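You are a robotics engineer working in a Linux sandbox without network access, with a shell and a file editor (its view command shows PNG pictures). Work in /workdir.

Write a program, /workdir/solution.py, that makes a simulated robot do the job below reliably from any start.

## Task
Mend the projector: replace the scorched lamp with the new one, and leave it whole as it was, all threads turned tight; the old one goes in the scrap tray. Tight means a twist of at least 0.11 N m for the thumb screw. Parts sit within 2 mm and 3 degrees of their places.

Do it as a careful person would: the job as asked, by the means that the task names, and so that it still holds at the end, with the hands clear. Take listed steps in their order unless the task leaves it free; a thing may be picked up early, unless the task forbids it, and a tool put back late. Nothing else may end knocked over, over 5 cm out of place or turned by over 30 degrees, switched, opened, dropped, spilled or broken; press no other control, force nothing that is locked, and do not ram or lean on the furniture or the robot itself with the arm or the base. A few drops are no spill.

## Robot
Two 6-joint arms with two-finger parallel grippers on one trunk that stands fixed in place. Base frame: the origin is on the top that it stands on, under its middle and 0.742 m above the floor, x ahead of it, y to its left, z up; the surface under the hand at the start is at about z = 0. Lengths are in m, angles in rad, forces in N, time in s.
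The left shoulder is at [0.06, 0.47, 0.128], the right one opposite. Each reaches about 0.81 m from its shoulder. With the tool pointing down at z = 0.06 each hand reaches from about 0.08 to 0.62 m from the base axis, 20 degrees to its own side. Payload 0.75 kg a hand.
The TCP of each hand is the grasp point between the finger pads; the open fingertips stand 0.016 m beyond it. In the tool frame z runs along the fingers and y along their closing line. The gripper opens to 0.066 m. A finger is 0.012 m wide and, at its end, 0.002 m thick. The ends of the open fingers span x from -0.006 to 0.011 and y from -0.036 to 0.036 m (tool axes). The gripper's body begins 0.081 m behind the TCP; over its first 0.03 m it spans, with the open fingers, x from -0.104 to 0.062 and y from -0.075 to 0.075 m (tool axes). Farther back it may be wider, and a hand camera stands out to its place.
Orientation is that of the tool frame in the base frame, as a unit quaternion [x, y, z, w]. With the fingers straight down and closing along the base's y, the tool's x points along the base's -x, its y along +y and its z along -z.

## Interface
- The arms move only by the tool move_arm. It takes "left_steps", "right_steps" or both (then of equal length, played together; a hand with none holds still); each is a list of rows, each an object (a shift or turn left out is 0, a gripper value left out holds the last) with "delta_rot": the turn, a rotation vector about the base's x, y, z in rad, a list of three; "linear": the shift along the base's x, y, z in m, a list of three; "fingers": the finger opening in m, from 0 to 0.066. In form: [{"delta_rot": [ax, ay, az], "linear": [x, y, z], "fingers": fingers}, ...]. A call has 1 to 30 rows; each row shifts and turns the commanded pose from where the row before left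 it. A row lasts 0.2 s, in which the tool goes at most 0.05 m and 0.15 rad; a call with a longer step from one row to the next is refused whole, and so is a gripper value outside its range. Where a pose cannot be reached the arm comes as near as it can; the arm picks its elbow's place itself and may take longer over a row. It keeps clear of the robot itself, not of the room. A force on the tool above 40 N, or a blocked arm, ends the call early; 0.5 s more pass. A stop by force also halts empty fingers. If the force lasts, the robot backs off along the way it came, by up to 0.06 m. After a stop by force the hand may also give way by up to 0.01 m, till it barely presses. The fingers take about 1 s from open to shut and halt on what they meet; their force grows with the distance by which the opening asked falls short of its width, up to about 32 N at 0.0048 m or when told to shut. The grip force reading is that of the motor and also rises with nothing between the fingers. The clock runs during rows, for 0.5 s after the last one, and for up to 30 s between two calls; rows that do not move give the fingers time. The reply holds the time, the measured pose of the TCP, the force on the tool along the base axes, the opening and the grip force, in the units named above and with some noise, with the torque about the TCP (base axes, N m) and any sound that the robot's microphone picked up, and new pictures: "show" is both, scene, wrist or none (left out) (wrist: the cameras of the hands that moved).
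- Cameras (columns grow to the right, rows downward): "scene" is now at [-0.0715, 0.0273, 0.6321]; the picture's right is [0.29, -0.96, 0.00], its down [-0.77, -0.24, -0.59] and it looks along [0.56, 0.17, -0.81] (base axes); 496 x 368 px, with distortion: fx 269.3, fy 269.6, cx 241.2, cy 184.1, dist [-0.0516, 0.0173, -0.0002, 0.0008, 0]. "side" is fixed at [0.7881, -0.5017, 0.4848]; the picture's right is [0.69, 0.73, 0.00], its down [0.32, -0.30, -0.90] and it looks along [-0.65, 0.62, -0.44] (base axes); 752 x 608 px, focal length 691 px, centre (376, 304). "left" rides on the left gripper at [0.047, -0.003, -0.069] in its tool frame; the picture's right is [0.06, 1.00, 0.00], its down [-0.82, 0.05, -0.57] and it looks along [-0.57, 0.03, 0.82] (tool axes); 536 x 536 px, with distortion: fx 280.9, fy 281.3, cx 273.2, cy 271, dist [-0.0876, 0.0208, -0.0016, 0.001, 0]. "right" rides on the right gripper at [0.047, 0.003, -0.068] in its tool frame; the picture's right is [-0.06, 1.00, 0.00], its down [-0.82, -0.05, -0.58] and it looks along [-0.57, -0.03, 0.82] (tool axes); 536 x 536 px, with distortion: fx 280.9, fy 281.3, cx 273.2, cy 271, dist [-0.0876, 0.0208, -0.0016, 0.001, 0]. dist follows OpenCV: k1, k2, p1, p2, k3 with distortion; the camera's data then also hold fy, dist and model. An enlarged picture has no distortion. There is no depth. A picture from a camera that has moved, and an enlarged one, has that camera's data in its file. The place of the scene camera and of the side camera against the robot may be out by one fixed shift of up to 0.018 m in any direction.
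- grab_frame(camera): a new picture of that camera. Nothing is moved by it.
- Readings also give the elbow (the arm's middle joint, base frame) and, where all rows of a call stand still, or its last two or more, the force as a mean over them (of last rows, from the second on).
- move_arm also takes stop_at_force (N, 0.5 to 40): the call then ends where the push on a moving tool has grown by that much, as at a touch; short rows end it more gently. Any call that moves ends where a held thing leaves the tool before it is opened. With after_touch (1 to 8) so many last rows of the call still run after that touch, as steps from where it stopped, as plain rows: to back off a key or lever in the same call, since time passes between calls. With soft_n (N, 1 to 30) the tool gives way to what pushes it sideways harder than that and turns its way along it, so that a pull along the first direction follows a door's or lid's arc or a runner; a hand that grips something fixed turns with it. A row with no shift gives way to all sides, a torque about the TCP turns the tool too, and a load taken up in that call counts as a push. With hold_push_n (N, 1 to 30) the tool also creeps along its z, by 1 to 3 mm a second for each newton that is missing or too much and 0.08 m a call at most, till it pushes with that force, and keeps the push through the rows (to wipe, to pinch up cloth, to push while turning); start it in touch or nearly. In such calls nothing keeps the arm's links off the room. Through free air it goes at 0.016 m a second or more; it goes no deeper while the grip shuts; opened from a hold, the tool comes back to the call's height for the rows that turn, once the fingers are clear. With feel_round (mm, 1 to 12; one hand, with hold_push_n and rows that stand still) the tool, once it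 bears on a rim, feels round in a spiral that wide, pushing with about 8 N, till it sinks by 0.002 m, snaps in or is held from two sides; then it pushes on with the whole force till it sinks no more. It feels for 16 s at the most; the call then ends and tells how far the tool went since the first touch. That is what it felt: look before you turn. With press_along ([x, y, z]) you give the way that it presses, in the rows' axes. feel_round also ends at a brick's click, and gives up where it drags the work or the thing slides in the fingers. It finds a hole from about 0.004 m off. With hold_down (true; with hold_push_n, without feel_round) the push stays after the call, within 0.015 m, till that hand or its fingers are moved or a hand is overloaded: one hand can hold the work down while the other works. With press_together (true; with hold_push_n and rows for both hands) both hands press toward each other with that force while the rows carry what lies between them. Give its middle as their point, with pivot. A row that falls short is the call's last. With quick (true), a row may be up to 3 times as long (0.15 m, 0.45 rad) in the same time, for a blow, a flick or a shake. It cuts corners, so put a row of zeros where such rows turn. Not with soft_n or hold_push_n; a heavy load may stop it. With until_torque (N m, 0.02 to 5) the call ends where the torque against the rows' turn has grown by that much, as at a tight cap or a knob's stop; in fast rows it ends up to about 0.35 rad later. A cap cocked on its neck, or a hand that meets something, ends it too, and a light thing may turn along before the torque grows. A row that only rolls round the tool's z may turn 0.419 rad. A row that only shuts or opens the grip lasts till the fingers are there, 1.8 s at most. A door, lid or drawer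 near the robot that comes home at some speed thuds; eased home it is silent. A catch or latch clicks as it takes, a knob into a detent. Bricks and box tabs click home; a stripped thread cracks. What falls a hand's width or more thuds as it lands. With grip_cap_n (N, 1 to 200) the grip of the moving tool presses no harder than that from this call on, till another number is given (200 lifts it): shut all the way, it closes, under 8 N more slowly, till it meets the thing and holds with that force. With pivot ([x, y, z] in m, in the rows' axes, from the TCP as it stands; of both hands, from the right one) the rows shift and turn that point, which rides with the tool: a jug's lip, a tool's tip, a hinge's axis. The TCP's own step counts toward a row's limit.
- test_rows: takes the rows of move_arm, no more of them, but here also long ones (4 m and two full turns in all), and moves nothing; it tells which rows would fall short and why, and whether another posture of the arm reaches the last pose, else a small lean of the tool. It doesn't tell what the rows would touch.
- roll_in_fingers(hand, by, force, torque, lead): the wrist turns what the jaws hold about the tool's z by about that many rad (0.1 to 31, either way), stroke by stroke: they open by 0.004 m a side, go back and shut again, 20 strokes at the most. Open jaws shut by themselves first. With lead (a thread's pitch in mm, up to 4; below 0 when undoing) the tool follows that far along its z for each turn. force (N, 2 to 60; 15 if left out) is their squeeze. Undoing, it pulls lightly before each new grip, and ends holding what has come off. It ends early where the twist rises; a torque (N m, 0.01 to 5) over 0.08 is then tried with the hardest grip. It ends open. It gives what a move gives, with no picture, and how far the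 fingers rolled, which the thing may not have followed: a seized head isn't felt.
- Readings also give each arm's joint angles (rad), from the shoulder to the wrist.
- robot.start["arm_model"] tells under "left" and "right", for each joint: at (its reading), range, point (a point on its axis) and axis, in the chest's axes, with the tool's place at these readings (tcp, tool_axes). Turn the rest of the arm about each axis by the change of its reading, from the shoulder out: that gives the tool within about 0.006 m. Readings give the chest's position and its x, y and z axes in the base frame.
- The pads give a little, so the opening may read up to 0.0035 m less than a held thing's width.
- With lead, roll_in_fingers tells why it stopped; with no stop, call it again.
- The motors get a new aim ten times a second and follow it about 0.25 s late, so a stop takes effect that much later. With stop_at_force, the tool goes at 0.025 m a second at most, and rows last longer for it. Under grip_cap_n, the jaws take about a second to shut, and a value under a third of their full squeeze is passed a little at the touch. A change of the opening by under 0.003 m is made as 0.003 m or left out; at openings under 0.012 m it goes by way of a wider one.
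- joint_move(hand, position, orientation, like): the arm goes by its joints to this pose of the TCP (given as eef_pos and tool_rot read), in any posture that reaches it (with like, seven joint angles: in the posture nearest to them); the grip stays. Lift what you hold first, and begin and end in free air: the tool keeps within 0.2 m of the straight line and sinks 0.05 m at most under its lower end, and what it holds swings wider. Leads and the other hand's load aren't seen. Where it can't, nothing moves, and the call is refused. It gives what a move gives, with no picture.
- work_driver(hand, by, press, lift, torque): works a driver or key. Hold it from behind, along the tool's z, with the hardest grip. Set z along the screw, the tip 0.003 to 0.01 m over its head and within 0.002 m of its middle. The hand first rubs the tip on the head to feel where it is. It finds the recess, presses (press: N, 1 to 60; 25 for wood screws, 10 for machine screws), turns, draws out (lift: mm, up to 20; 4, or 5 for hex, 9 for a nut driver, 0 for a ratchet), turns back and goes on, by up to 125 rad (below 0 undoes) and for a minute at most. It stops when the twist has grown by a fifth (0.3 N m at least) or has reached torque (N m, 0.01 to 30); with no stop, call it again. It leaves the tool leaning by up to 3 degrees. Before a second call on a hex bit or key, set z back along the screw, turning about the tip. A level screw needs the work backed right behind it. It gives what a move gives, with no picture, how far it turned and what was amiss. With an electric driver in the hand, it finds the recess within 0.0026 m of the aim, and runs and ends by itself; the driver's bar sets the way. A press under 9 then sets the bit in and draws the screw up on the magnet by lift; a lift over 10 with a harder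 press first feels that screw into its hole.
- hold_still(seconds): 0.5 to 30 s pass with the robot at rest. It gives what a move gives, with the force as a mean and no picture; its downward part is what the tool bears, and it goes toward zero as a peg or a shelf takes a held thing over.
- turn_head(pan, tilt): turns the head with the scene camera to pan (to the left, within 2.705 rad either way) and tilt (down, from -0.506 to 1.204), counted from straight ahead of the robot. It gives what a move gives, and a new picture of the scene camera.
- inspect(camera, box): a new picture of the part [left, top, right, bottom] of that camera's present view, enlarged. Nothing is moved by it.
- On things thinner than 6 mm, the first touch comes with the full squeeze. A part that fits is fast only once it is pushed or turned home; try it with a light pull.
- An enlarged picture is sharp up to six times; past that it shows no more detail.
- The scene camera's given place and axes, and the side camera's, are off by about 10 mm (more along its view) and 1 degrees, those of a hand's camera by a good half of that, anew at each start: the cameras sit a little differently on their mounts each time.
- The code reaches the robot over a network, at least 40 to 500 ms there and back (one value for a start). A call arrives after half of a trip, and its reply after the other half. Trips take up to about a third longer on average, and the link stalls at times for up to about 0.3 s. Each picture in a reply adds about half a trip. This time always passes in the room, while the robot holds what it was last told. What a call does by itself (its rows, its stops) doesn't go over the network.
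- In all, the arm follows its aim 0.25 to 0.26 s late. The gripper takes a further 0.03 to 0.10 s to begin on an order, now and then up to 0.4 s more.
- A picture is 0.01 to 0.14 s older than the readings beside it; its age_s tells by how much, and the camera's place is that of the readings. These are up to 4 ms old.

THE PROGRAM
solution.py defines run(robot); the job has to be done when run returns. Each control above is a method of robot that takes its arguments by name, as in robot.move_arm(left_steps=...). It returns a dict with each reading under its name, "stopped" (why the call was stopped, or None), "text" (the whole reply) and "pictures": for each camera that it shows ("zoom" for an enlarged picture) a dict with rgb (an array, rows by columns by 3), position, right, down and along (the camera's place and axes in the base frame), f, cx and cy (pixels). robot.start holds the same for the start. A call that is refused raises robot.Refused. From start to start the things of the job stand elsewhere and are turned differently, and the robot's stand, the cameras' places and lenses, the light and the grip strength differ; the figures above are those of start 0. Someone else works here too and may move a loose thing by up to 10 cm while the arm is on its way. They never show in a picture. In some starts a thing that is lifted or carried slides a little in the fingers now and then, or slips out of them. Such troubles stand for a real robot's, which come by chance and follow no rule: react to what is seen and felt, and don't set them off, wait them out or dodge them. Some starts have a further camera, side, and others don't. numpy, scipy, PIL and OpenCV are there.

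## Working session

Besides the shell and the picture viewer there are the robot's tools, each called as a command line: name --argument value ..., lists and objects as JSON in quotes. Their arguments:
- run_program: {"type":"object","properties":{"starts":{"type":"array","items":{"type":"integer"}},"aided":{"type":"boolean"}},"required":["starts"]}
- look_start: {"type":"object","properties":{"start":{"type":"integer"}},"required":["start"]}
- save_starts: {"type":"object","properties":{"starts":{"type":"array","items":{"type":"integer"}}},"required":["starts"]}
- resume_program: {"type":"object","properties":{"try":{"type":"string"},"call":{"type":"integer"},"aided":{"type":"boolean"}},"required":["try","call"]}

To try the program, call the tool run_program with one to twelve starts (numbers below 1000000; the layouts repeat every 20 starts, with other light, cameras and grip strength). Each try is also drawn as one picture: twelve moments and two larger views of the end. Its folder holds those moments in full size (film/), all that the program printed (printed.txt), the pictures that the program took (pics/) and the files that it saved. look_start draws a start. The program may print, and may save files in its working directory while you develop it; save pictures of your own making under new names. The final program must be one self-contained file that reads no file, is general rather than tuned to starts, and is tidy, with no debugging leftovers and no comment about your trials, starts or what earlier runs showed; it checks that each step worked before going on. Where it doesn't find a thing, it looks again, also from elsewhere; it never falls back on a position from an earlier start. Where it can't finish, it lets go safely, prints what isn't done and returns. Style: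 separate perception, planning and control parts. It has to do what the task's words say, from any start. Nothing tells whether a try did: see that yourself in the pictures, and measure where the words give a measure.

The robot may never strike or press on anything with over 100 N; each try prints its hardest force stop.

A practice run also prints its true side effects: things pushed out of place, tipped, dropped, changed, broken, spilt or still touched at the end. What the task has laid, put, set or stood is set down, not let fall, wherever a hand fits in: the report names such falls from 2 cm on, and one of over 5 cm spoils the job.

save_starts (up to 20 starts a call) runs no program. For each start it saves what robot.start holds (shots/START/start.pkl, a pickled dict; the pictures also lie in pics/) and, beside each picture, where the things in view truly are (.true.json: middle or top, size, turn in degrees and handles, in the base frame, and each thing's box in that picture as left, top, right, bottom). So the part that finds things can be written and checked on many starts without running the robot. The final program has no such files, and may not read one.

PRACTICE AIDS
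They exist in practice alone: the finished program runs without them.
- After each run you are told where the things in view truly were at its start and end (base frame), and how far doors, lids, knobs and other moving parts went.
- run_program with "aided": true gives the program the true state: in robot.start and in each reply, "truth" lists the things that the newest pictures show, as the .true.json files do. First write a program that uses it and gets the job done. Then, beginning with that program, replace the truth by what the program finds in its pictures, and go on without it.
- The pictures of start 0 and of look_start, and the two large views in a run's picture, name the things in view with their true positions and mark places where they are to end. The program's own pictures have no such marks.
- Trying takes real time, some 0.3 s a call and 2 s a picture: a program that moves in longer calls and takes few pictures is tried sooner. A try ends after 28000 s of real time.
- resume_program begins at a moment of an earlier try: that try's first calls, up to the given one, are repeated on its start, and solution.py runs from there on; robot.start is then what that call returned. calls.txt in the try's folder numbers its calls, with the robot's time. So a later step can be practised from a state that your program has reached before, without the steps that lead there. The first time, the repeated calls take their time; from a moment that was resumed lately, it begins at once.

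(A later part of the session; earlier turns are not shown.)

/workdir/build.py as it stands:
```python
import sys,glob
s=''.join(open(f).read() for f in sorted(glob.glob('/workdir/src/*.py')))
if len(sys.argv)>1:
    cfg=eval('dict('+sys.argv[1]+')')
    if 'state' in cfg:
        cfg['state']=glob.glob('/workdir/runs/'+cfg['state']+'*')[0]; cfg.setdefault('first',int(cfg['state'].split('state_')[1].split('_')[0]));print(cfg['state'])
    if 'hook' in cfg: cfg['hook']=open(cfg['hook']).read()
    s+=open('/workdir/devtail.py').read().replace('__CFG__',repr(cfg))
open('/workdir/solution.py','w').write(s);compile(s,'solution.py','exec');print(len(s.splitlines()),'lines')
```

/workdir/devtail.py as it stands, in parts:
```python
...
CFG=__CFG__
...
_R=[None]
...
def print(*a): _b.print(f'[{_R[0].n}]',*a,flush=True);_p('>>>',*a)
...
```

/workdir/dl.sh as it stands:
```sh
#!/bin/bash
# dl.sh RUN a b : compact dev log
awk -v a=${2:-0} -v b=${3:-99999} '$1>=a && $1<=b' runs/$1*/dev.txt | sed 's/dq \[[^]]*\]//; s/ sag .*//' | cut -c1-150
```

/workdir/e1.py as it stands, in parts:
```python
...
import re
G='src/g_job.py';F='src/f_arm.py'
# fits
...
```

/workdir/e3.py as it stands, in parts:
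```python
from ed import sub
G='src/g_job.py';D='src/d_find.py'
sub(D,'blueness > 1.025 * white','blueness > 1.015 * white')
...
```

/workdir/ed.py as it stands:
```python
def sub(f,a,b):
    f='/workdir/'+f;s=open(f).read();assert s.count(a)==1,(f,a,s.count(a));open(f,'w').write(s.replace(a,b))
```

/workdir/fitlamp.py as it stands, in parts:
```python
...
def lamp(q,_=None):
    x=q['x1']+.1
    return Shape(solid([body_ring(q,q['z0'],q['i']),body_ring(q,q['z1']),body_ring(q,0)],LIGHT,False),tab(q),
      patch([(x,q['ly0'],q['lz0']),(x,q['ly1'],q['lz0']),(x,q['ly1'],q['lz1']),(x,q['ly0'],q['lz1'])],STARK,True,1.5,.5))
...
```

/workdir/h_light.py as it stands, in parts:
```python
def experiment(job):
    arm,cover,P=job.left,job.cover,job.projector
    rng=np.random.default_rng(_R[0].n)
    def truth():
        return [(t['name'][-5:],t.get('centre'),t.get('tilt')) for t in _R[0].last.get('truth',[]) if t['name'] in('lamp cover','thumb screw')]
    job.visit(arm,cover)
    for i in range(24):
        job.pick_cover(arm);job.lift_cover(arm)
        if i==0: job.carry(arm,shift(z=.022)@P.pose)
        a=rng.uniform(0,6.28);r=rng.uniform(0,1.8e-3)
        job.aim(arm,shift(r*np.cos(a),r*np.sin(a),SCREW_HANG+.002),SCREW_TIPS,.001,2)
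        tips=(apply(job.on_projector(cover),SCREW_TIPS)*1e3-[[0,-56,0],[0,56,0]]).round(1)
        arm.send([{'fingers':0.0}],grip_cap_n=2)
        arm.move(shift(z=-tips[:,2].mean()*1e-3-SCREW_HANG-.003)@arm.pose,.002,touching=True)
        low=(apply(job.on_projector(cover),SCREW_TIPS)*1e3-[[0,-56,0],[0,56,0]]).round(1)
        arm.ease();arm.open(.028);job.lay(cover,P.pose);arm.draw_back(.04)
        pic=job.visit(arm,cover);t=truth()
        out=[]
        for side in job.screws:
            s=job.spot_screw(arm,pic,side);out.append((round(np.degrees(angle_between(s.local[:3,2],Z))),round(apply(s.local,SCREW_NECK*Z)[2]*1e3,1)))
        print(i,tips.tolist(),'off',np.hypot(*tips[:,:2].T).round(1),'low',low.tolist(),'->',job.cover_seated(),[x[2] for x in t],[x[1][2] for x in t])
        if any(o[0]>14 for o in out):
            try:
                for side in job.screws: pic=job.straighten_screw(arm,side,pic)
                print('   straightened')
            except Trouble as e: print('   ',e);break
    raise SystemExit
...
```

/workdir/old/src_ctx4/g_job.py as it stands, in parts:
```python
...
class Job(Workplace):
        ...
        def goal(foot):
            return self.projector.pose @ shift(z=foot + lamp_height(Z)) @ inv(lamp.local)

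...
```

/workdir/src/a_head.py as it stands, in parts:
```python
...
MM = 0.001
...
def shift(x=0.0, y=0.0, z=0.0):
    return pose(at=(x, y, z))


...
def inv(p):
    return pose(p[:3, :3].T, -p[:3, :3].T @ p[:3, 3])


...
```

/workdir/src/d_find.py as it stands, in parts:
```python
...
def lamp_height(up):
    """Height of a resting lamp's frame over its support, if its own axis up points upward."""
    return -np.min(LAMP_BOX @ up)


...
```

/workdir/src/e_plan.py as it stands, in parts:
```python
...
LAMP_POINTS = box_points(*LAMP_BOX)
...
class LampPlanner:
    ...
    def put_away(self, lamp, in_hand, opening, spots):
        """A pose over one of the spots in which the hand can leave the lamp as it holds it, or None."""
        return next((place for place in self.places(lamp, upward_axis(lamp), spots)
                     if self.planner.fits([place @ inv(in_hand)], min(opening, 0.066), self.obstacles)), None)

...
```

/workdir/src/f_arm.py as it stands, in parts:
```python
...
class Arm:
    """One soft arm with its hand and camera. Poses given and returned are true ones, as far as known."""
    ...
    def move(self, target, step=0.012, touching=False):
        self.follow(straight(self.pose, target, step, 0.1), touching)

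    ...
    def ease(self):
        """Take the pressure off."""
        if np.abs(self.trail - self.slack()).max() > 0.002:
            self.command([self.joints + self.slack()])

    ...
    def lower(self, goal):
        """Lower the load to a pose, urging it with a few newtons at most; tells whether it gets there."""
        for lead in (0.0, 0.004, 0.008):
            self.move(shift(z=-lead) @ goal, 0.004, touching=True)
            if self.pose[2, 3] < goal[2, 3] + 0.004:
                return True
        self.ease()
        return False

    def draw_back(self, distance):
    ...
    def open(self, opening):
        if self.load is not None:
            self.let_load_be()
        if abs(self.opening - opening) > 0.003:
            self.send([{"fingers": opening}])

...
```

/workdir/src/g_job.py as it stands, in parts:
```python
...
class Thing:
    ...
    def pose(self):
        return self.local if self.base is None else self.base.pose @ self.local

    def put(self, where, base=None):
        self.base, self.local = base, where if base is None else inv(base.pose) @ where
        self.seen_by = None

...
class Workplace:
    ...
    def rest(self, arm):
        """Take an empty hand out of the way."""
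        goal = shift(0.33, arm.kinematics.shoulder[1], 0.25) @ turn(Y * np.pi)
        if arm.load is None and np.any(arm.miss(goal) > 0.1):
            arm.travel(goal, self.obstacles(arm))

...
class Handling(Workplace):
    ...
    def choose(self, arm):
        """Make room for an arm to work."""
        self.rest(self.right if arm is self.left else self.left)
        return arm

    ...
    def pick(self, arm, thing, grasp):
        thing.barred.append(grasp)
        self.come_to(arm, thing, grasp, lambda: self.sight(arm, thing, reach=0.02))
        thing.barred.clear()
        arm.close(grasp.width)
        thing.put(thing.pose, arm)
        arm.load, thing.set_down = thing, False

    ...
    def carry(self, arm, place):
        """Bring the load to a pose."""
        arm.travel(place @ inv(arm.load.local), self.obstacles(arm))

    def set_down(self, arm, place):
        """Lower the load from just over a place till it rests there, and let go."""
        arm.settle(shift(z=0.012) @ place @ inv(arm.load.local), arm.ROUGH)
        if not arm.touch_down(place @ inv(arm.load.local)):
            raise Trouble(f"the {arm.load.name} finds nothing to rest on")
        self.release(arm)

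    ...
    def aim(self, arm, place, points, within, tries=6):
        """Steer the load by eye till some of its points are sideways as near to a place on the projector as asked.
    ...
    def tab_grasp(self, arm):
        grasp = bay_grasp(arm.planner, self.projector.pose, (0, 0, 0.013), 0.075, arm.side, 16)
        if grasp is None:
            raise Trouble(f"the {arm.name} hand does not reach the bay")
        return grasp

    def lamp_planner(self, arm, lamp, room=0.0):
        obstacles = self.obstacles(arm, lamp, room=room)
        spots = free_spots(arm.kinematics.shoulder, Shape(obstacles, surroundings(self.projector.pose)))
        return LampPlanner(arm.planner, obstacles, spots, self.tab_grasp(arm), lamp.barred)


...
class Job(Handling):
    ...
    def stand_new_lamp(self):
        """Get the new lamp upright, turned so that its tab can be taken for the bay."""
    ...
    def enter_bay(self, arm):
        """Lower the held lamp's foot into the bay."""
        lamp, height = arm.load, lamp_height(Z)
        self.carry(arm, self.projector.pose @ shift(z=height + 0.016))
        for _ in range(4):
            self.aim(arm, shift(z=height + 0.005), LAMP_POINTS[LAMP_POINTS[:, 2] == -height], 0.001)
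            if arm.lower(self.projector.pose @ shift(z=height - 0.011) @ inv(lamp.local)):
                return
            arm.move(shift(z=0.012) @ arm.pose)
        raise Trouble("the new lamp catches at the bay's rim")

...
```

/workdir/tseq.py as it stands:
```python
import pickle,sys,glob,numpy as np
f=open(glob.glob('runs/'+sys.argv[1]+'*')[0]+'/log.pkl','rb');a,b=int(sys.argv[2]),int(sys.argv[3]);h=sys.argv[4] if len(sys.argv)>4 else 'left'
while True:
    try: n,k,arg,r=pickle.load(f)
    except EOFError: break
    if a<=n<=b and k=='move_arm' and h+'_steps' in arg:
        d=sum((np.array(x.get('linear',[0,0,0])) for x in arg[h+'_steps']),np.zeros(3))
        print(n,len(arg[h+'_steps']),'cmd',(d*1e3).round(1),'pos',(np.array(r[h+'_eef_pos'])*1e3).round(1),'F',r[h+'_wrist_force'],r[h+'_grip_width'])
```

```bash
cd /workdir && python3 - <<'E'
from ed import sub
sub('src/f_arm.py','''        """Lower the load to a pose, urging it with a few newtons at most; tells whether it gets there."""
        for lead in (0.0, 0.004, 0.008):
            self.move(shift(z=-lead) @ goal, 0.004, touching=True)
            if self.pose[2, 3] < goal[2, 3] + 0.004:
                return True
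        self.ease()
        return False
''','''        """Lower the load to a pose, wiggling it under a few newtons where it catches; tells whether it gets there."""
        for wiggle in MM * np.array([(0, 0, 0), (0, 1, 0), (-1, 0, -1), (0, -1, -2), (1, 0, -4), (0, 1, -7)]):
            self.move(shift(*wiggle) @ goal, 0.004, touching=True)
            if self.pose[2, 3] < goal[2, 3] + 0.004:
                return True
        self.ease()
        return self.pose[2, 3] < goal[2, 3] + 0.004
''')
sub('src/g_job.py','''        lamp, height = arm.load, lamp_height(Z)
        self.carry(arm, self.projector.pose @ shift(z=height + 0.016))
        for _ in range(4):
            self.aim(arm, shift(z=height + 0.005), LAMP_POINTS[LAMP_POINTS[:, 2] == -height], 0.001)
            if arm.lower(self.projector.pose @ shift(z=height - 0.011) @ inv(lamp.local)):
''','''        lamp, height = arm.load, lamp_height(Z)
        mouth = shift(0, arm.side * 0.0006, height)     # a leaning hand swings the foot away as it goes down
        self.carry(arm, self.projector.pose @ shift(z=0.016) @ mouth)
        for _ in range(4):
            self.aim(arm, shift(z=0.005) @ mouth, LAMP_POINTS[LAMP_POINTS[:, 2] == -height], 0.001)
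            if arm.lower(self.projector.pose @ shift(z=-0.011) @ mouth @ inv(lamp.local)):
''')
E
ls runs/058_start98/state*; cat h_drop.py; cat h_self.py | head -30
```

```text
runs/058_start98/state_0_0.pkl
runs/058_start98/state_10_638.pkl
runs/058_start98/state_1_5.pkl
runs/058_start98/state_2_56.pkl
runs/058_start98/state_3_131.pkl
runs/058_start98/state_4_220.pkl
runs/058_start98/state_5_242.pkl
runs/058_start98/state_6_274.pkl
runs/058_start98/state_6_329.pkl
runs/058_start98/state_6_385.pkl
runs/058_start98/state_7_437.pkl
runs/058_start98/state_8_464.pkl
runs/058_start98/state_9_552.pkl
def experiment(job):
    arm,cover,P=job.left,job.cover,job.projector
    rng=np.random.default_rng(_R[0].n)
    def truth():
        return [(t['name'][-5:],t.get('centre'),t.get('tilt')) for t in _R[0].last.get('truth',[]) if t['name'] in('lamp cover','thumb screw')]
    job.visit(arm,cover)
    for i in range(22):
        job.pick_cover(arm);job.lift_cover(arm)
        if i==0: job.carry(arm,shift(z=.022)@P.pose)
        a=rng.uniform(0,6.28);r=rng.uniform(0,1.8e-3)
        job.aim(arm,shift(r*np.cos(a),r*np.sin(a),SCREW_HANG+.002),SCREW_TIPS,.001,2)
        tips=(apply(job.on_projector(cover),SCREW_TIPS)*1e3-[[0,-56,0],[0,56,0]]).round(1)
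        arm.open(.028);job.lay(cover,P.pose);arm.draw_back(.04)
        pic=job.visit(arm,cover);t=truth()
        out=[]
        for side in job.screws:
            s=job.spot_screw(arm,pic,side);out.append((round(np.degrees(angle_between(s.local[:3,2],Z))),round(apply(s.local,SCREW_NECK*Z)[2]*1e3,1)))
        print(i,tips.tolist(),'off',np.hypot(*tips[:,:2].T).round(1),'->',job.cover_seated(),_f6(gap(np.eye(4),cover.local)),out,[(x[1][2],x[2]) for x in t])
        if any(o[0]>14 for o in out):
            try:
                for side in job.screws: pic=job.straighten_screw(arm,side,pic)
                print('   straightened')
            except Trouble as e: print('   ',e);break
    raise SystemExit
if k==7: experiment(job)
import pickle
def experiment(job):
    import pickle;robot=_R[0]._r
    arm=job.left;job.clear_hands()
    rng=np.random.default_rng(1);out=[]
    K=arm.kinematics
    while len(out)<900:
        p=np.array([rng.uniform(-.12,.33),rng.uniform(.05,.7),rng.uniform(.02,.16)])
        a=rng.uniform(0,2*np.pi);lean=rng.uniform(0,1.0)
        tool=pose(at=p)@turn(np.array([np.cos(a),np.sin(a),0])*lean)@turn(Z*rng.uniform(0,2*np.pi))@turn(Y*np.pi)
        if arm.planner.clearance(tool,.066,TABLE)<0: continue
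        c=arm.planner.clearance(tool,.066,job.stand)
        if not -.03<c<.07: continue
        j=K.posture(tool)
        if j is None: continue
        up=raised(tool,.25)
        path=arm.planner.level_way(arm.joints,arm.pose,up,1)
        if path is None: continue
        path=path[::-1][::max(1,len(path)//4)][::-1]+[tool]
        rows=[];b=arm.aimed
        for t in path:
            g=gap(b,t);rows.append({'linear':g[:3].tolist(),'delta_rot':g[3:].tolist()});b=t
        try: r=robot.test_rows(left_steps=rows)
        except robot.Refused as e: print(e);continue
        out.append((tool,j,c,len(rows),r['text']))
        if len(out)<4: print(r['text'][:400])
        if len(out)%50==0: pickle.dump(out,open('self.pkl','wb'))
    raise SystemExit
if k==1: experiment(job)
```

```bash
cd /workdir && cat > h_entry.py <<'E'
def experiment(job):
    arm,lamp,P=job.choose(job.left),job.new_lamp,job.projector
    job.stand_new_lamp();job.pick(arm,lamp,job.tab_grasp(arm))
    low=Arm.lower;log=[]
    def lw(s,g):
        n=_R[0].n;r=low(s,g);log.append((_R[0].n-n,bool(r)));return r
    Arm.lower=lw
    for i in range(14):
        job.enter_bay(arm);print(i,log);del log[:]
        arm.move(shift(z=.03)@arm.pose,.005);arm.move(shift(.02,.04,.01)@arm.pose)
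    Arm.lower=low
    job.leeway=.1
    place=job.lamp_planner(arm,lamp).put_away(lamp.pose,lamp.local,.03,[np.array([.355,.35,0])])
    job.carry(arm,shift(z=.02)@place);job.set_down(arm,place);job.rest(arm)
    job.leeway=0.;lamp.put(shift(-.02,.09)@lamp.pose)
    CFG['hook']=''
if k==6: experiment(job)
E
python3 build.py "halt=0,stop=7,hook='h_entry.py',state='058_start98/state_6_274'"
```

```text
/workdir/runs/058_start98/state_6_274.pkl
2120 lines
```

resume_program --try "058_start98" --call 274

```text
start 98: the program ran to its end; ended at 917 s after 244 calls; force stops 0; side effects: none; picture: runs/059_start98/film.png
truly, at the start (base frame, m): lamp cover middle [0.171, 0.048, 0.115], turned -90.0 degrees; new lamp middle [-0.017, 0.273, 0.03], turned -76.0 degrees; thumb screw middle [0.171, 0.104, 0.113], turned -90.0 degrees; thumb screw middle [0.171, -0.008, 0.113], turned -90.0 degrees; scrap tray top [0.19, -0.21, 0.004], turned -90.0 degrees; white projector middle [0.2, 0.1, 0.054], turned -90.0 degrees; leaflet middle [0.498, 0.157, 0.133], turned -102.0 degrees; scrap tray middle [0.19, -0.21, 0.014], turned -90.0 degrees
truly, at the end (base frame, m): lamp cover middle [0.122, 0.222, 0.12], turned -133.0 degrees; new lamp middle [0.171, 0.048, 0.065], turned -90.0 degrees; thumb screw middle [0.161, 0.263, 0.117], turned -45.0 degrees; thumb screw middle [0.085, 0.181, 0.117], turned -47.0 degrees; scorched lamp middle [0.192, -0.211, 0.043], turned -90.0 degrees; scrap tray top [0.19, -0.21, 0.004], turned -90.0 degrees; white projector middle [0.2, 0.1, 0.054], turned -90.0 degrees; scrap tray middle [0.19, -0.21, 0.014], turned -90.0 degrees; coiled network cable middle [0.56, -0.42, 0.01], turned -50.0 degrees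; leaflet middle [0.498, 0.157, 0.133], turned -102.0 degrees
[294] 0 [(1, True)]
[301] 1 [(1, True)]
[311] 2 [(1, True)]
[323] 3 [(1, True)]
[335] 4 [(1, True)]
[342] 5 [(1, True)]
[371] 6 [(7, False), (6, True)]
[381] 7 [(1, True)]
[391] 8 [(1, True)]
[398] 9 [(1, True)]
[405] 10 [(1, True)]
[417] 11 [(1, True)]
[429] 12 [(3, True)]
[441] 13 [(1, True)]
[518] END t 916 cpu 39
```

```bash
cd /workdir && python3 tentry2.py 059 | tr -d ',' ; python3 tseq.py 059 350 371;  ./dl.sh 059 452 490 | cut -c1-130 | grep -v "spot l new lamp True"
```

```text
059_98 351 [0.3 0.3 6.7 -0.1 -0.1 -0.3] [0.6 -0.1 -5.2 -0.7 -0.1 -0.1] [0.7 0.0 -5.3 -0.7 -0.2 0.1] [0.8 0.0 -5.4 -0.8 -0.2 0.3]
059_98 365 [0.2 0.5 5.9 0.0 0.1 -0.4] [0.8 -0.2 -5.0 -0.5 0.0 0.4] [0.8 -0.0 -5.2 -0.6 -0.1 0.3] [0.9 -0.0 -5.3 -0.6 -0.1 0.3]
059_98 426 [0.8 0.6 5.6 -0.1 -0.1 -0.2] [-0.3 -0.1 -5.0 -0.2 -0.1 -0.0] [-0.3 -0.2 -5.2 -0.5 -0.0 -0.0] [-0.3 0.4 -11.9 -0.1 0.1 0.5]
350 2 cmd [-0.5  0.8 -8.1] pos [173.4  51.9 189.6] F [2.1, -9.3, 0.0] 0.0113
352 6 cmd [  0.5  -1.2 -27.3] pos [173.3  52.5 177.7] F [-0.8, 6.4, 9.7] 0.0113
353 3 cmd [ 0.4  1.2 -0.1] pos [173.4  52.7 177.6] F [0.2, 0.9, 12.4] 0.0113
354 3 cmd [-2.1 -1.3 -1. ] pos [173.4  52.8 177.5] F [0.8, 4.0, 13.1] 0.0113
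355 3 cmd [ 1. -1. -1.] pos [173.4  52.8 177.4] F [-0.5, 5.9, 15.1] 0.0113
356 4 cmd [ 3.1  1.6 -2. ] pos [173.4  53.  177.3] F [-2.5, 9.5, 12.5] 0.0113
357 5 cmd [-1.  1. -3.] pos [173.2  53.5 176.8] F [-2.6, 11.5, 13.6] 0.0113
358 2 cmd [-0.5  0.4 12. ] pos [173.2  53.5 176.8] F [-0.1, 0.0, 6.7] 0.0113
359 3 cmd [-0.1 -0.1 26.1] pos [173.6  53.7 187.1] F [0.3, -0.4, -6.6] 0.0113
361 2 cmd [-2.2 -3.6 -9.1] pos [171.9  53.1 189.9] F [-2.6, 7.7, -5.0] 0.0113
363 2 cmd [ 3.3 -0.3  2.9] pos [172.9  51.5 191.9] F [-3.4, 7.6, -5.0] 0.0113
364 3 cmd [-0.2  2.2 -8.6] pos [173.5  51.9 188.6] F [0.6, -1.6, 2.1] 0.0113
366 6 cmd [ -2.3  -0.5 -17.3] pos [173.7  52.  177.7] F [-0.2, 5.7, 13.7] 0.0113
367 3 cmd [0. 1. 0.] pos [173.6  52.3 177.5] F [0.3, 1.9, 13.1] 0.0113
368 3 cmd [-1. -1. -1.] pos [173.6  52.4 177.4] F [0.0, 4.7, 13.8] 0.0113
369 3 cmd [ 1. -1. -1.] pos [173.6  52.4 177.4] F [-1.3, 6.1, 14.2] 0.0113
370 4 cmd [ 3.1  1.6 -2. ] pos [173.7  52.4 177.4] F [-0.5, 7.2, 17.8] 0.0113
371 5 cmd [-1.1  0.9 -3. ] pos [173.4  53.  163.1] F [-2.6, 4.3, -2.0] 0.0113
 452   787   travel l [0.335 0.439 0.176] miss [ 0.8  3.4 16.9] 3s
 453   787   spot l new lamp False 0.21/58 d [ 18.2 -42.4 -0. ][0.2 0.2 1.3]  
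 453   787   detect new lamp True [354.7 348.1 56. ][ 0. -0.  0.6] 1.5s
 454   792   travel l [0.331 0.358 0.173] miss [2.8 0.5 6.5] 5s
 455   792  pick new lamp 0.0415 lean 20 [354.5 348.1 56.5][ 0.2 -0.1 0.7]
 458   807   travel l [0.334 0.348 0.118] miss [ 1.5  0.1 10.2] 9s
 466   815   closed 0.0415 0.0414
 470   842   travel l [0.384 0.557 0.096] miss [ 5.7  1.8 21.7] 27s
 475   847   touch True [ 0.3 0.2 -0.3][ 0.1 -0.7 0. ]
 480   860   travel l [0.389 0.558 0.176] miss [ 2.1  4.  10.7] 8s
 481   860  pick new lamp 0.012 lean 16 [390. 558.1 56.1][-0.  0.1 0.1]
 483   869   travel l [0.39  0.57  0.121] miss [1.  1.  1.8] 6s
```

```bash
cd /workdir && sed -i 's/arm.side \* 0.0006, height)/arm.side * 0.001, height)/' src/g_job.py && python3 - <<'E'
s=open('h_entry.py').read()
s=s[:s.index('    Arm.lower=low')]+'    raise SystemExit\nif k==6: experiment(job)\n'
s=s.replace('range(14)','range(24)').replace(";print(i,log);del log[:]","").replace("    raise SystemExit","    print(log);raise SystemExit").replace("shift(.02,.04,.01)","shift(*np.random.uniform(-.04,.04,2),.01)")
open('h_entry2.py','w').write(s)
E
python3 build.py "halt=0,stop=7,hook='h_entry2.py',state='058_start98/state_6_274'"
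```

```text
/workdir/runs/058_start98/state_6_274.pkl
2120 lines
```

resume_program --try "058_start98" --call 274

```text
start 98: the program ran to its end; ended at 864 s after 244 calls; force stops 0; side effects: svc lamp is still touched; picture: runs/060_start98/film.png
truly, at the start (base frame, m): lamp cover middle [0.171, 0.048, 0.115], turned -90.0 degrees; new lamp middle [-0.017, 0.273, 0.03], turned -76.0 degrees; thumb screw middle [0.171, 0.104, 0.113], turned -90.0 degrees; thumb screw middle [0.171, -0.008, 0.113], turned -90.0 degrees; scrap tray top [0.19, -0.21, 0.004], turned -90.0 degrees; white projector middle [0.2, 0.1, 0.054], turned -90.0 degrees; leaflet middle [0.498, 0.157, 0.133], turned -102.0 degrees; scrap tray middle [0.19, -0.21, 0.014], turned -90.0 degrees
truly, at the end (base frame, m): lamp cover middle [0.122, 0.222, 0.12], turned -133.0 degrees; new lamp middle [0.164, 0.023, 0.173], turned -89.0 degrees; thumb screw middle [0.161, 0.263, 0.117], turned -45.0 degrees; thumb screw middle [0.085, 0.181, 0.117], turned -47.0 degrees; scorched lamp middle [0.192, -0.211, 0.043], turned -90.0 degrees; scrap tray top [0.19, -0.21, 0.004], turned -90.0 degrees; white projector middle [0.2, 0.1, 0.054], turned -90.0 degrees; scrap tray middle [0.19, -0.21, 0.014], turned -90.0 degrees; coiled network cable middle [0.56, -0.42, 0.01], turned -50.0 degrees; leaflet middle [0.498, 0.157, 0.133], turned -102.0 degrees
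[518] [(1, True), (1, True), (1, True), (1, True), (1, True), (1, True), (1, True), (1, True), (1, True), (1, True), (1, True), (1, True), (1, True), (1, True), (1, True), (1, True), (1, True), (1, True), (1, True), (1, True), (1, True), (1, True), (1, True), (1, True)]
[518] END t 863 cpu 32
```

```bash
cd /workdir && python3 build.py "halt=0"
```

```text
2120 lines
```

run_program --starts '[141,142,143,144,145,146,147,148,149,150,151,152]'

```text
start 141: the program ran to its end; ended at 1013 s after 533 calls; force stops 0; side effects: none; picture: runs/061_start141/film.png
truly, at the start (base frame, m): lamp cover middle [0.171, -0.002, 0.115], turned -90.0 degrees; new lamp middle [0.2, 0.376, 0.03], turned -75.0 degrees; thumb screw middle [0.171, 0.054, 0.113], turned -90.0 degrees; thumb screw middle [0.171, -0.058, 0.113], turned -90.0 degrees; scrap tray top [0.19, -0.26, 0.004], turned -90.0 degrees; white projector middle [0.201, 0.05, 0.054], turned -90.0 degrees; leaflet middle [0.512, 0.131, 0.133], turned -94.0 degrees; scrap tray middle [0.19, -0.26, 0.014], turned -90.0 degrees
truly, at the end (base frame, m): lamp cover middle [0.17, -0.002, 0.115], turned -90.0 degrees; new lamp middle [0.171, -0.002, 0.065], turned -90.0 degrees; thumb screw middle [0.171, 0.054, 0.113], turned -56.0 degrees; thumb screw middle [0.171, -0.058, 0.113], turned -15.0 degrees; scorched lamp middle [0.192, -0.259, 0.043], turned -91.0 degrees; scrap tray top [0.19, -0.26, 0.004], turned -90.0 degrees; coiled network cable middle [0.56, -0.47, 0.01], turned -50.0 degrees; scrap tray middle [0.19, -0.26, 0.014], turned -90.0 degrees; slide clicker middle [0.58, 0.63, 0.009], turned -65.0 degrees; leaflet middle [0.512, 0.131, 0.133], turned -94.0 degrees
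[277] put the new lamp in: the new lamp is not where it should be
[533] The projector is mended.
[533] END t 1013 cpu 40

start 142: the program ran to its end; ended at 936 s after 526 calls; force stops 0; side effects: none; picture: runs/061_start142/film.png
truly, at the start (base frame, m): lamp cover middle [0.221, 0.048, 0.115], turned -90.0 degrees; new lamp middle [0.289, 0.446, 0.03], turned 122.0 degrees; thumb screw middle [0.221, 0.104, 0.113], turned -90.0 degrees; thumb screw middle [0.221, -0.008, 0.113], turned -90.0 degrees; scrap tray top [0.24, -0.21, 0.004], turned -90.0 degrees; white projector middle [0.251, 0.1, 0.054], turned -90.0 degrees; scrap tray middle [0.24, -0.21, 0.014], turned -90.0 degrees; leaflet middle [0.558, 0.119, 0.133], turned -79.0 degrees
truly, at the end (base frame, m): lamp cover middle [0.22, 0.048, 0.115], turned -90.0 degrees; new lamp middle [0.221, 0.048, 0.065], turned -90.0 degrees; thumb screw middle [0.221, 0.104, 0.113], turned -17.0 degrees; thumb screw middle [0.221, -0.008, 0.113], turned -27.0 degrees; scorched lamp middle [0.241, -0.209, 0.043], turned -90.0 degrees; scrap tray top [0.24, -0.21, 0.004], turned -90.0 degrees; scrap tray middle [0.24, -0.21, 0.014], turned -90.0 degrees; coiled network cable middle [0.61, -0.42, 0.01], turned -50.0 degrees; white projector middle [0.25, 0.1, 0.054], turned -90.0 degrees; slide clicker middle [0.63, 0.68, 0.009], turned -65.0 degrees
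[14] stand the new lamp up: the new lamp is not where it should be
[526] The projector is mended.
[526] END t 936 cpu 38

start 143: the program ran to its end; ended at 799 s after 499 calls; force stops 0; side effects: none; picture: runs/061_start143/film.png
truly, at the start (base frame, m): lamp cover middle [0.221, -0.002, 0.115], turned -90.0 degrees; new lamp middle [0.271, 0.329, 0.03], turned 171.0 degrees; thumb screw middle [0.221, 0.054, 0.113], turned -90.0 degrees; thumb screw middle [0.221, -0.058, 0.113], turned -90.0 degrees; scrap tray top [0.24, -0.26, 0.004], turned -90.0 degrees; white projector middle [0.251, 0.05, 0.054], turned -90.0 degrees; leaflet middle [0.513, 0.073, 0.133], turned -93.0 degrees; scrap tray middle [0.24, -0.26, 0.014], turned -90.0 degrees
truly, at the end (base frame, m): lamp cover middle [0.221, -0.002, 0.115], turned -90.0 degrees; new lamp middle [0.221, -0.002, 0.065], turned -90.0 degrees; thumb screw middle [0.221, 0.054, 0.113], turned -3.0 degrees; thumb screw middle [0.221, -0.058, 0.113], turned -13.0 degrees; scorched lamp middle [0.241, -0.262, 0.043], turned -90.0 degrees; scrap tray top [0.24, -0.26, 0.004], turned -90.0 degrees; scrap tray middle [0.24, -0.26, 0.014], turned -90.0 degrees; coiled network cable middle [0.61, -0.47, 0.01], turned -50.0 degrees; slide clicker middle [0.63, 0.63, 0.009], turned -65.0 degrees
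[499] The projector is mended.
[499] END t 799 cpu 38

start 144: the program ran to its end; ended at 1023 s after 555 calls; force stops 0; side effects: none; picture: runs/061_start144/film.png
truly, at the start (base frame, m): lamp cover middle [0.271, -0.052, 0.115], turned -90.0 degrees; new lamp middle [0.211, 0.266, 0.03], turned 37.0 degrees; thumb screw middle [0.271, 0.004, 0.113], turned -90.0 degrees; thumb screw middle [0.271, -0.108, 0.113], turned -90.0 degrees; scrap tray top [0.29, -0.31, 0.004], turned -90.0 degrees; white projector middle [0.3, 0.0, 0.054], turned -90.0 degrees; scrap tray middle [0.29, -0.31, 0.014], turned -90.0 degrees; leaflet middle [0.551, 0.055, 0.133], turned -96.0 degrees
truly, at the end (base frame, m): lamp cover middle [0.271, -0.052, 0.115], turned -90.0 degrees; new lamp middle [0.271, -0.052, 0.065], turned -90.0 degrees; thumb screw middle [0.271, 0.004, 0.113], turned -13.0 degrees; thumb screw middle [0.271, -0.108, 0.113], turned -15.0 degrees; scorched lamp middle [0.291, -0.311, 0.043], turned -90.0 degrees; scrap tray top [0.29, -0.31, 0.004], turned -90.0 degrees; scrap tray middle [0.29, -0.31, 0.014], turned -90.0 degrees; coiled network cable middle [0.66, -0.52, 0.01], turned -50.0 degrees; slide clicker middle [0.68, 0.58, 0.009], turned -65.0 degrees
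[555] The projector is mended.
[555] END t 1023 cpu 36

start 145: the program ran to its end; ended at 863 s after 518 calls; force stops 0; side effects: none; picture: runs/061_start145/film.png
truly, at the start (base frame, m): lamp cover middle [0.221, -0.052, 0.115], turned -90.0 degrees; new lamp middle [0.351, 0.255, 0.03], turned 22.0 degrees; thumb screw middle [0.221, 0.004, 0.113], turned -90.0 degrees; thumb screw middle [0.221, -0.108, 0.113], turned -90.0 degrees; scrap tray top [0.24, -0.31, 0.004], turned -90.0 degrees; white projector middle [0.25, 0.0, 0.054], turned -90.0 degrees; scrap tray middle [0.24, -0.31, 0.014], turned -90.0 degrees; leaflet middle [0.543, -0.054, 0.133], turned -93.0 degrees
truly, at the end (base frame, m): lamp cover middle [0.221, -0.052, 0.115], turned -90.0 degrees; new lamp middle [0.221, -0.052, 0.065], turned -90.0 degrees; thumb screw middle [0.221, 0.004, 0.113], turned -24.0 degrees; thumb screw middle [0.221, -0.108, 0.113], turned -14.0 degrees; scorched lamp middle [0.243, -0.31, 0.043], turned -91.0 degrees; scrap tray top [0.24, -0.31, 0.004], turned -90.0 degrees; scrap tray middle [0.24, -0.31, 0.014], turned -90.0 degrees; coiled network cable middle [0.61, -0.52, 0.01], turned -50.0 degrees; slide clicker middle [0.63, 0.58, 0.009], turned -65.0 degrees
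[518] The projector is mended.
[518] END t 863 cpu 36

start 146: the program ran to its end; ended at 919 s after 532 calls; force stops 0; side effects: none; picture: runs/061_start146/film.png
truly, at the start (base frame, m): lamp cover middle [0.221, -0.002, 0.115], turned -90.0 degrees; new lamp middle [0.338, 0.341, 0.03], turned -2.0 degrees; thumb screw middle [0.221, 0.054, 0.113], turned -90.0 degrees; thumb screw middle [0.221, -0.058, 0.113], turned -90.0 degrees; scrap tray top [0.24, -0.26, 0.004], turned -90.0 degrees; white projector middle [0.251, 0.05, 0.054], turned -90.0 degrees; scrap tray middle [0.24, -0.26, 0.014], turned -90.0 degrees; leaflet middle [0.545, 0.046, 0.133], turned -74.0 degrees
truly, at the end (base frame, m): lamp cover middle [0.221, -0.002, 0.115], turned -91.0 degrees; new lamp middle [0.221, -0.002, 0.065], turned -90.0 degrees; thumb screw middle [0.221, 0.054, 0.113], turned -54.0 degrees; thumb screw middle [0.221, -0.058, 0.113], turned -19.0 degrees; scorched lamp middle [0.242, -0.258, 0.043], turned -90.0 degrees; scrap tray top [0.24, -0.26, 0.004], turned -90.0 degrees; scrap tray middle [0.24, -0.26, 0.014], turned -90.0 degrees; coiled network cable middle [0.61, -0.47, 0.01], turned -50.0 degrees; slide clicker middle [0.63, 0.63, 0.009], turned -65.0 degrees
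[20] stand the new lamp up: the left arm has no free way to [0.33 0.4  0.08]
[532] The projector is mended.
[532] END t 919 cpu 37

start 147: the program ran to its end; ended at 621 s after 369 calls; force stops 0; side effects: none; picture: runs/061_start147/film.png
truly, at the start (base frame, m): lamp cover middle [0.271, 0.048, 0.115], turned -90.0 degrees; new lamp middle [0.325, 0.35, 0.03], turned -116.0 degrees; thumb screw middle [0.271, 0.104, 0.113], turned -90.0 degrees; thumb screw middle [0.271, -0.008, 0.113], turned -90.0 degrees; scrap tray top [0.29, -0.21, 0.004], turned -90.0 degrees; white projector middle [0.301, 0.1, 0.054], turned -90.0 degrees; scrap tray middle [0.29, -0.21, 0.014], turned -90.0 degrees; leaflet middle [0.583, -0.039, 0.133], turned -81.0 degrees
truly, at the end (base frame, m): lamp cover middle [0.271, 0.047, 0.115], turned -90.0 degrees; new lamp middle [0.271, 0.048, 0.065], turned -90.0 degrees; thumb screw middle [-0.022, 0.065, 0.008], turned -148.0 degrees; thumb screw middle [0.271, -0.008, 0.117], turned -19.0 degrees; scorched lamp middle [0.293, -0.21, 0.043], turned -90.0 degrees; scrap tray top [0.29, -0.21, 0.004], turned -90.0 degrees; scrap tray middle [0.29, -0.21, 0.014], turned -90.0 degrees; coiled network cable middle [0.66, -0.42, 0.01], turned -50.0 degrees; white projector middle [0.301, 0.1, 0.054], turned -90.0 degrees
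[39] stand the new lamp up: the new lamp slipped from the fingers
[47] stand the new lamp up: the new lamp is not where it should be
[360] tighten the left screw: the left screw is not in the cover
[362] tighten the left screw: the left screw is not in the cover
[364] tighten the left screw: the left screw is not in the cover
[366] tighten the left screw: the left screw is not in the cover
[368] tighten the left screw: the left screw is not in the cover
[369] Not done: tighten the left screw; tighten the right screw; take the hands clear
[369] END t 621 cpu 42

start 148: the program ran to its end; ended at 946 s after 496 calls; force stops 0; side effects: none; picture: runs/061_start148/film.png
truly, at the start (base frame, m): lamp cover middle [0.271, 0.098, 0.115], turned -90.0 degrees; new lamp middle [0.231, 0.494, 0.03], turned 162.0 degrees; thumb screw middle [0.271, 0.154, 0.113], turned -90.0 degrees; thumb screw middle [0.271, 0.042, 0.113], turned -90.0 degrees; scrap tray top [0.29, -0.16, 0.004], turned -90.0 degrees; white projector middle [0.3, 0.15, 0.054], turned -90.0 degrees; leaflet middle [0.588, 0.161, 0.133], turned -71.0 degrees; scrap tray middle [0.29, -0.16, 0.014], turned -90.0 degrees
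truly, at the end (base frame, m): lamp cover middle [0.271, 0.098, 0.115], turned -90.0 degrees; new lamp middle [0.271, 0.098, 0.065], turned -90.0 degrees; thumb screw middle [0.271, 0.154, 0.113], turned -28.0 degrees; thumb screw middle [0.271, 0.042, 0.113], turned -57.0 degrees; scorched lamp middle [0.293, -0.158, 0.043], turned -89.0 degrees; scrap tray top [0.29, -0.16, 0.004], turned -90.0 degrees; white projector middle [0.3, 0.15, 0.054], turned -90.0 degrees; scrap tray middle [0.29, -0.16, 0.014], turned -90.0 degrees; coiled network cable middle [0.66, -0.37, 0.01], turned -50.0 degrees; leaflet middle [0.588, 0.161, 0.133], turned -71.0 degrees
[496] The projector is mended.
[496] END t 946 cpu 39

start 149: the program ran to its end; ended at 934 s after 598 calls; force stops 0; side effects: none; picture: runs/061_start149/film.png
truly, at the start (base frame, m): lamp cover middle [0.271, -0.002, 0.115], turned -90.0 degrees; new lamp middle [0.366, 0.276, 0.03], turned -154.0 degrees; thumb screw middle [0.271, 0.054, 0.113], turned -90.0 degrees; thumb screw middle [0.271, -0.058, 0.113], turned -90.0 degrees; scrap tray top [0.29, -0.26, 0.004], turned -90.0 degrees; white projector middle [0.301, 0.05, 0.054], turned -90.0 degrees; scrap tray middle [0.29, -0.26, 0.014], turned -90.0 degrees; leaflet middle [0.599, 0.037, 0.133], turned -101.0 degrees
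truly, at the end (base frame, m): lamp cover middle [0.27, -0.002, 0.115], turned -89.0 degrees; new lamp middle [0.271, -0.002, 0.065], turned -90.0 degrees; thumb screw middle [0.271, 0.054, 0.112], turned -29.0 degrees; thumb screw middle [0.271, -0.058, 0.113], turned -11.0 degrees; scorched lamp middle [0.291, -0.26, 0.043], turned -91.0 degrees; scrap tray top [0.29, -0.26, 0.004], turned -90.0 degrees; scrap tray middle [0.29, -0.26, 0.014], turned -90.0 degrees; coiled network cable middle [0.66, -0.47, 0.01], turned -50.0 degrees
[43] stand the new lamp up: the new lamp is nowhere to be seen
[598] The projector is mended.
[598] END t 934 cpu 126

start 150: the program ran to its end; ended at 963 s after 554 calls; force stops 0; side effects: none; picture: runs/061_start150/film.png
truly, at the start (base frame, m): lamp cover middle [0.271, -0.052, 0.115], turned -90.0 degrees; new lamp middle [0.158, 0.276, 0.03], turned -52.0 degrees; thumb screw middle [0.271, 0.004, 0.113], turned -90.0 degrees; thumb screw middle [0.271, -0.108, 0.113], turned -90.0 degrees; scrap tray top [0.29, -0.31, 0.004], turned -90.0 degrees; white projector middle [0.3, 0.0, 0.054], turned -90.0 degrees; scrap tray middle [0.29, -0.31, 0.014], turned -90.0 degrees; leaflet middle [0.611, 0.11, 0.133], turned -86.0 degrees
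truly, at the end (base frame, m): lamp cover middle [0.272, -0.052, 0.115], turned -90.0 degrees; new lamp middle [0.271, -0.052, 0.065], turned -90.0 degrees; thumb screw middle [0.271, 0.004, 0.113], turned 1.0 degrees; thumb screw middle [0.271, -0.108, 0.113], turned -30.0 degrees; scorched lamp middle [0.291, -0.309, 0.043], turned -89.0 degrees; scrap tray top [0.29, -0.31, 0.004], turned -90.0 degrees; scrap tray middle [0.29, -0.31, 0.014], turned -90.0 degrees; coiled network cable middle [0.66, -0.52, 0.01], turned -50.0 degrees; slide clicker middle [0.68, 0.58, 0.009], turned -65.0 degrees
[306] put the new lamp in: the new lamp slipped from the fingers
[554] The projector is mended.
[554] END t 963 cpu 45

start 151: the program ran to its end; ended at 861 s after 557 calls; force stops 0; side effects: none; picture: runs/061_start151/film.png
truly, at the start (base frame, m): lamp cover middle [0.221, -0.002, 0.115], turned -90.0 degrees; new lamp middle [0.167, 0.278, 0.03], turned 90.0 degrees; thumb screw middle [0.221, 0.054, 0.113], turned -90.0 degrees; thumb screw middle [0.221, -0.058, 0.113], turned -90.0 degrees; scrap tray top [0.24, -0.26, 0.004], turned -90.0 degrees; white projector middle [0.251, 0.05, 0.054], turned -90.0 degrees; scrap tray middle [0.24, -0.26, 0.014], turned -90.0 degrees; leaflet middle [0.585, 0.054, 0.133], turned -75.0 degrees
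truly, at the end (base frame, m): lamp cover middle [0.221, -0.002, 0.115], turned -90.0 degrees; new lamp middle [0.221, -0.002, 0.065], turned -90.0 degrees; thumb screw middle [0.221, 0.054, 0.113], turned -55.0 degrees; thumb screw middle [0.221, -0.058, 0.113], turned -36.0 degrees; scorched lamp middle [0.242, -0.258, 0.043], turned -90.0 degrees; scrap tray top [0.24, -0.26, 0.004], turned -90.0 degrees; scrap tray middle [0.24, -0.26, 0.014], turned -90.0 degrees; coiled network cable middle [0.61, -0.47, 0.01], turned -50.0 degrees; slide clicker middle [0.63, 0.63, 0.009], turned -65.0 degrees
[557] The projector is mended.
[557] END t 861 cpu 43

start 152: the program ran to its end; ended at 806 s after 511 calls; force stops 0; side effects: none; picture: runs/061_start152/film.png
truly, at the start (base frame, m): lamp cover middle [0.271, 0.048, 0.115], turned -90.0 degrees; new lamp middle [0.22, 0.362, 0.03], turned 70.0 degrees; thumb screw middle [0.271, 0.104, 0.113], turned -90.0 degrees; thumb screw middle [0.271, -0.008, 0.113], turned -90.0 degrees; scrap tray top [0.29, -0.21, 0.004], turned -90.0 degrees; white projector middle [0.301, 0.1, 0.054], turned -90.0 degrees; scrap tray middle [0.29, -0.21, 0.014], turned -90.0 degrees; leaflet middle [0.654, 0.058, 0.133], turned -85.0 degrees
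truly, at the end (base frame, m): lamp cover middle [0.271, 0.048, 0.115], turned -90.0 degrees; new lamp middle [0.271, 0.048, 0.065], turned -90.0 degrees; thumb screw middle [0.271, 0.104, 0.113], turned -62.0 degrees; thumb screw middle [0.271, -0.008, 0.113], turned -19.0 degrees; scorched lamp middle [0.292, -0.209, 0.043], turned -89.0 degrees; scrap tray top [0.29, -0.21, 0.004], turned -90.0 degrees; scrap tray middle [0.29, -0.21, 0.014], turned -90.0 degrees; coiled network cable middle [0.66, -0.42, 0.01], turned -50.0 degrees; white projector middle [0.3, 0.1, 0.054], turned -90.0 degrees
[511] The projector is mended.
[511] END t 806 cpu 40
```

```bash
cd /workdir && ./dl.sh 061_start147 328 360 | cut -c1-150; python3 tseq.py 061_start147 340 360; ls runs/061_start147/pics | grep png | tail -14 | tr '\n' ' '; sed -n '345,358p' runs/061_start147/calls.txt | cut -c1-200
```

```text
 328   565   travel l [0.204 0.197 0.23 ] miss [ 1.3  3.1 10. ] 3s
 329   565   spot l cover True 0.95/385 d [-1.4 0.7 3. ][ 0.  0.3 -0. ]  local [-47.4 170.6  4.3][ 0.5 -0.6 -44.2]
 329   565   spot screw -1 1.00/29 [ 0.7 -0.5 1.7][ 0.1 -0.8 0. ]
 329   565  pick cover 0.012 lean 7 [227.1 219.8 110.8][ 0.4 -0.7 -45.3]
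 330   570   travel l [0.238 0.231 0.178] miss [0.7 2.8 8.6] 5s
 331   570   spot l cover True 0.95/283 d [ 0.9 0.6 -0.2][ 0.2 0.1 -0.2]  local [-46.5 171.2  4.1][ 0.6 -0.4 -44.5]
 333   572   spot l projector False 0.79/31 d [-0.1 2.6 -0.6][ 0.  0. -0.1]  
 333   572   spot l cover True 0.96/256 d [-0.2 -0.  0.1][-0.1 -0. -0.1]  local [-46.7 171.2  4.2][ 0.6 -0.5 -44.6]
 335   573   spot l projector False 0.20/1 d [-0. -0. 0.][ 0. -0. -0.]  
 335   573   spot l cover True 0.95/238 d [-0.4 0.2 -0.2][-0.1 0.1 -0. ]  local [-47.2 171.3  4.1][ 0.5 -0.4 -44.6]
 340   580   closed 0.012 0.011
 342   584   travel l [0.27  0.059 0.15 ] miss [2.5 3.8 8. ] 3s
 343   584   spot l cover True 0.98/183 d [ 0.4 -0.3 0. ][-0.  0.1 -0.6]  
 343   584   off [1.2 4.7] z 18.4
 345   586   spot l cover True 0.96/181 d [ 0. -0. -0.][0. 0. 0.]  
 345   586   off [1.4 1.3] z 15.1
 348   589   spot l cover True 0.97/181 d [-0. -0. 0.][-0. -0.1 0. ]  
 348   589   off [1.9 0.7] z 14.6
 350   591   spot l cover True 0.93/175 d [ 0. -0.  0.1][-0.1 -0.2 0. ]  
 350   591   off [0.4 0.1] z 14.1
 350   591   aim 8 0.4
 352   593   spot l cover True 0.97/181 d [ 0.  0. -0.2][ 0.3 0.3 -0. ]  
 352   593   off [0.9 2.3] z 7.8
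 352   593   met 10 [[-0.7, 0.5, -2.2], [0.4, 0.5, -2.3]]
 354   595    ! move_arm {'heard': 'thud'}
 356   600   travel l [0.268 0.047 0.226] miss [1.4 1.8 5.5] 3s
 357   600   spot l cover True 1.00/401 d [ 0.6 -0.4 -1.4][-0.3 -0.9 -0.5]  local [ 0.6 -0.4 -1.4][-0.3 -0.9 -0.5]
 357   600 STEP 8 tighten the left screw
 359   604   travel l [0.271 0.078 0.226] miss [1.  1.  6.1] 2s
 360   604   spot l cover True 1.00/374 d [-0. -0.1 0.1][0.1 0.1 0. ]  local [ 0.6 -0.5 -1.3][-0.2 -0.7 -0.4]
 360   604 >>> tighten the left screw: the left screw is not in the cover
 360   604 STEP 8 tighten the left screw
340 1 cmd [0. 0. 0.] pos [229.  225.4 137.3] F [-2.9, 3.3, 0.2] 0.011
341 5 cmd [-1.3  1.4 24.9] pos [228.3 226.2 154.9] F [0.1, -0.3, -5.6] 0.011
342 13 cmd [  41.7 -166.    -5.6] pos [270.7  60.1 151.7] F [-4.7, 8.1, -3.7] 0.011
344 3 cmd [-1.2  2.1 -8.6] pos [271.2  60.3 148.3] F [1.1, -1.5, 2.7] 0.011
346 2 cmd [-0.7 -0.4 18.4] pos [269.7  62.2 152.2] F [-1.2, 0.9, -5.3] 0.011
347 3 cmd [ -0.1  -0.4 -19.3] pos [270.6  59.1 147.7] F [1.4, -0.2, 2.6] 0.011
349 2 cmd [-0.2  4.1  9.5] pos [269.9  60.9 147.4] F [4.2, -8.4, -0.6] 0.011
351 4 cmd [  1.3  -1.7 -14. ] pos [270.1  61.3 141. ] F [0.9, -2.7, 1.3] 0.011
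353 2 cmd [ 0.6 -1.   1.2] pos [270.1  61.2 141. ] F [-0.9, 0.7, 0.7] 0.011
354 1 cmd [0. 0. 0.] pos [270.1  61.1 141. ] F [-0.1, 0.4, 1.3] 0.0279
355 7 cmd [-0.3  7.2 50.2] pos [270.1  67.9 179.2] F [1.1, -2.2, -3.2] 0.0279
356 10 cmd [ -3.  -16.8  42.1] pos [268.7  51.1 233.1] F [-5.9, 10.5, -6.0] 0.0279
358 1 cmd [0. 0. 0.] pos [268.8  51.1 233.1] F [-2.4, 4.5, -0.9] 0.0359
359 7 cmd [ 1.6 35.6  3.8] pos [269.8  83.6 230.4] F [5.8, -11.2, 3.6] 0.0359
375_left.png 377_left.png 379_left.png 388_left.png 390_left.png 393_left.png 395_left.png 397_left.png 402_left.png 405_left.png 407_left.png 409_left.png 411_left.png 413_left.png 345 586.5 s grab_frame
346 588.0 s move_arm
347 589.2 s move_arm
348 589.4 s grab_frame
349 590.8 s move_arm
350 591.0 s grab_frame
351 592.9 s move_arm
352 593.0 s grab_frame
353 594.3 s move_arm
354 595.4 s move_arm
355 597.4 s move_arm
356 600.1 s move_arm
357 600.3 s grab_frame
358 601.9 s move_arm
```

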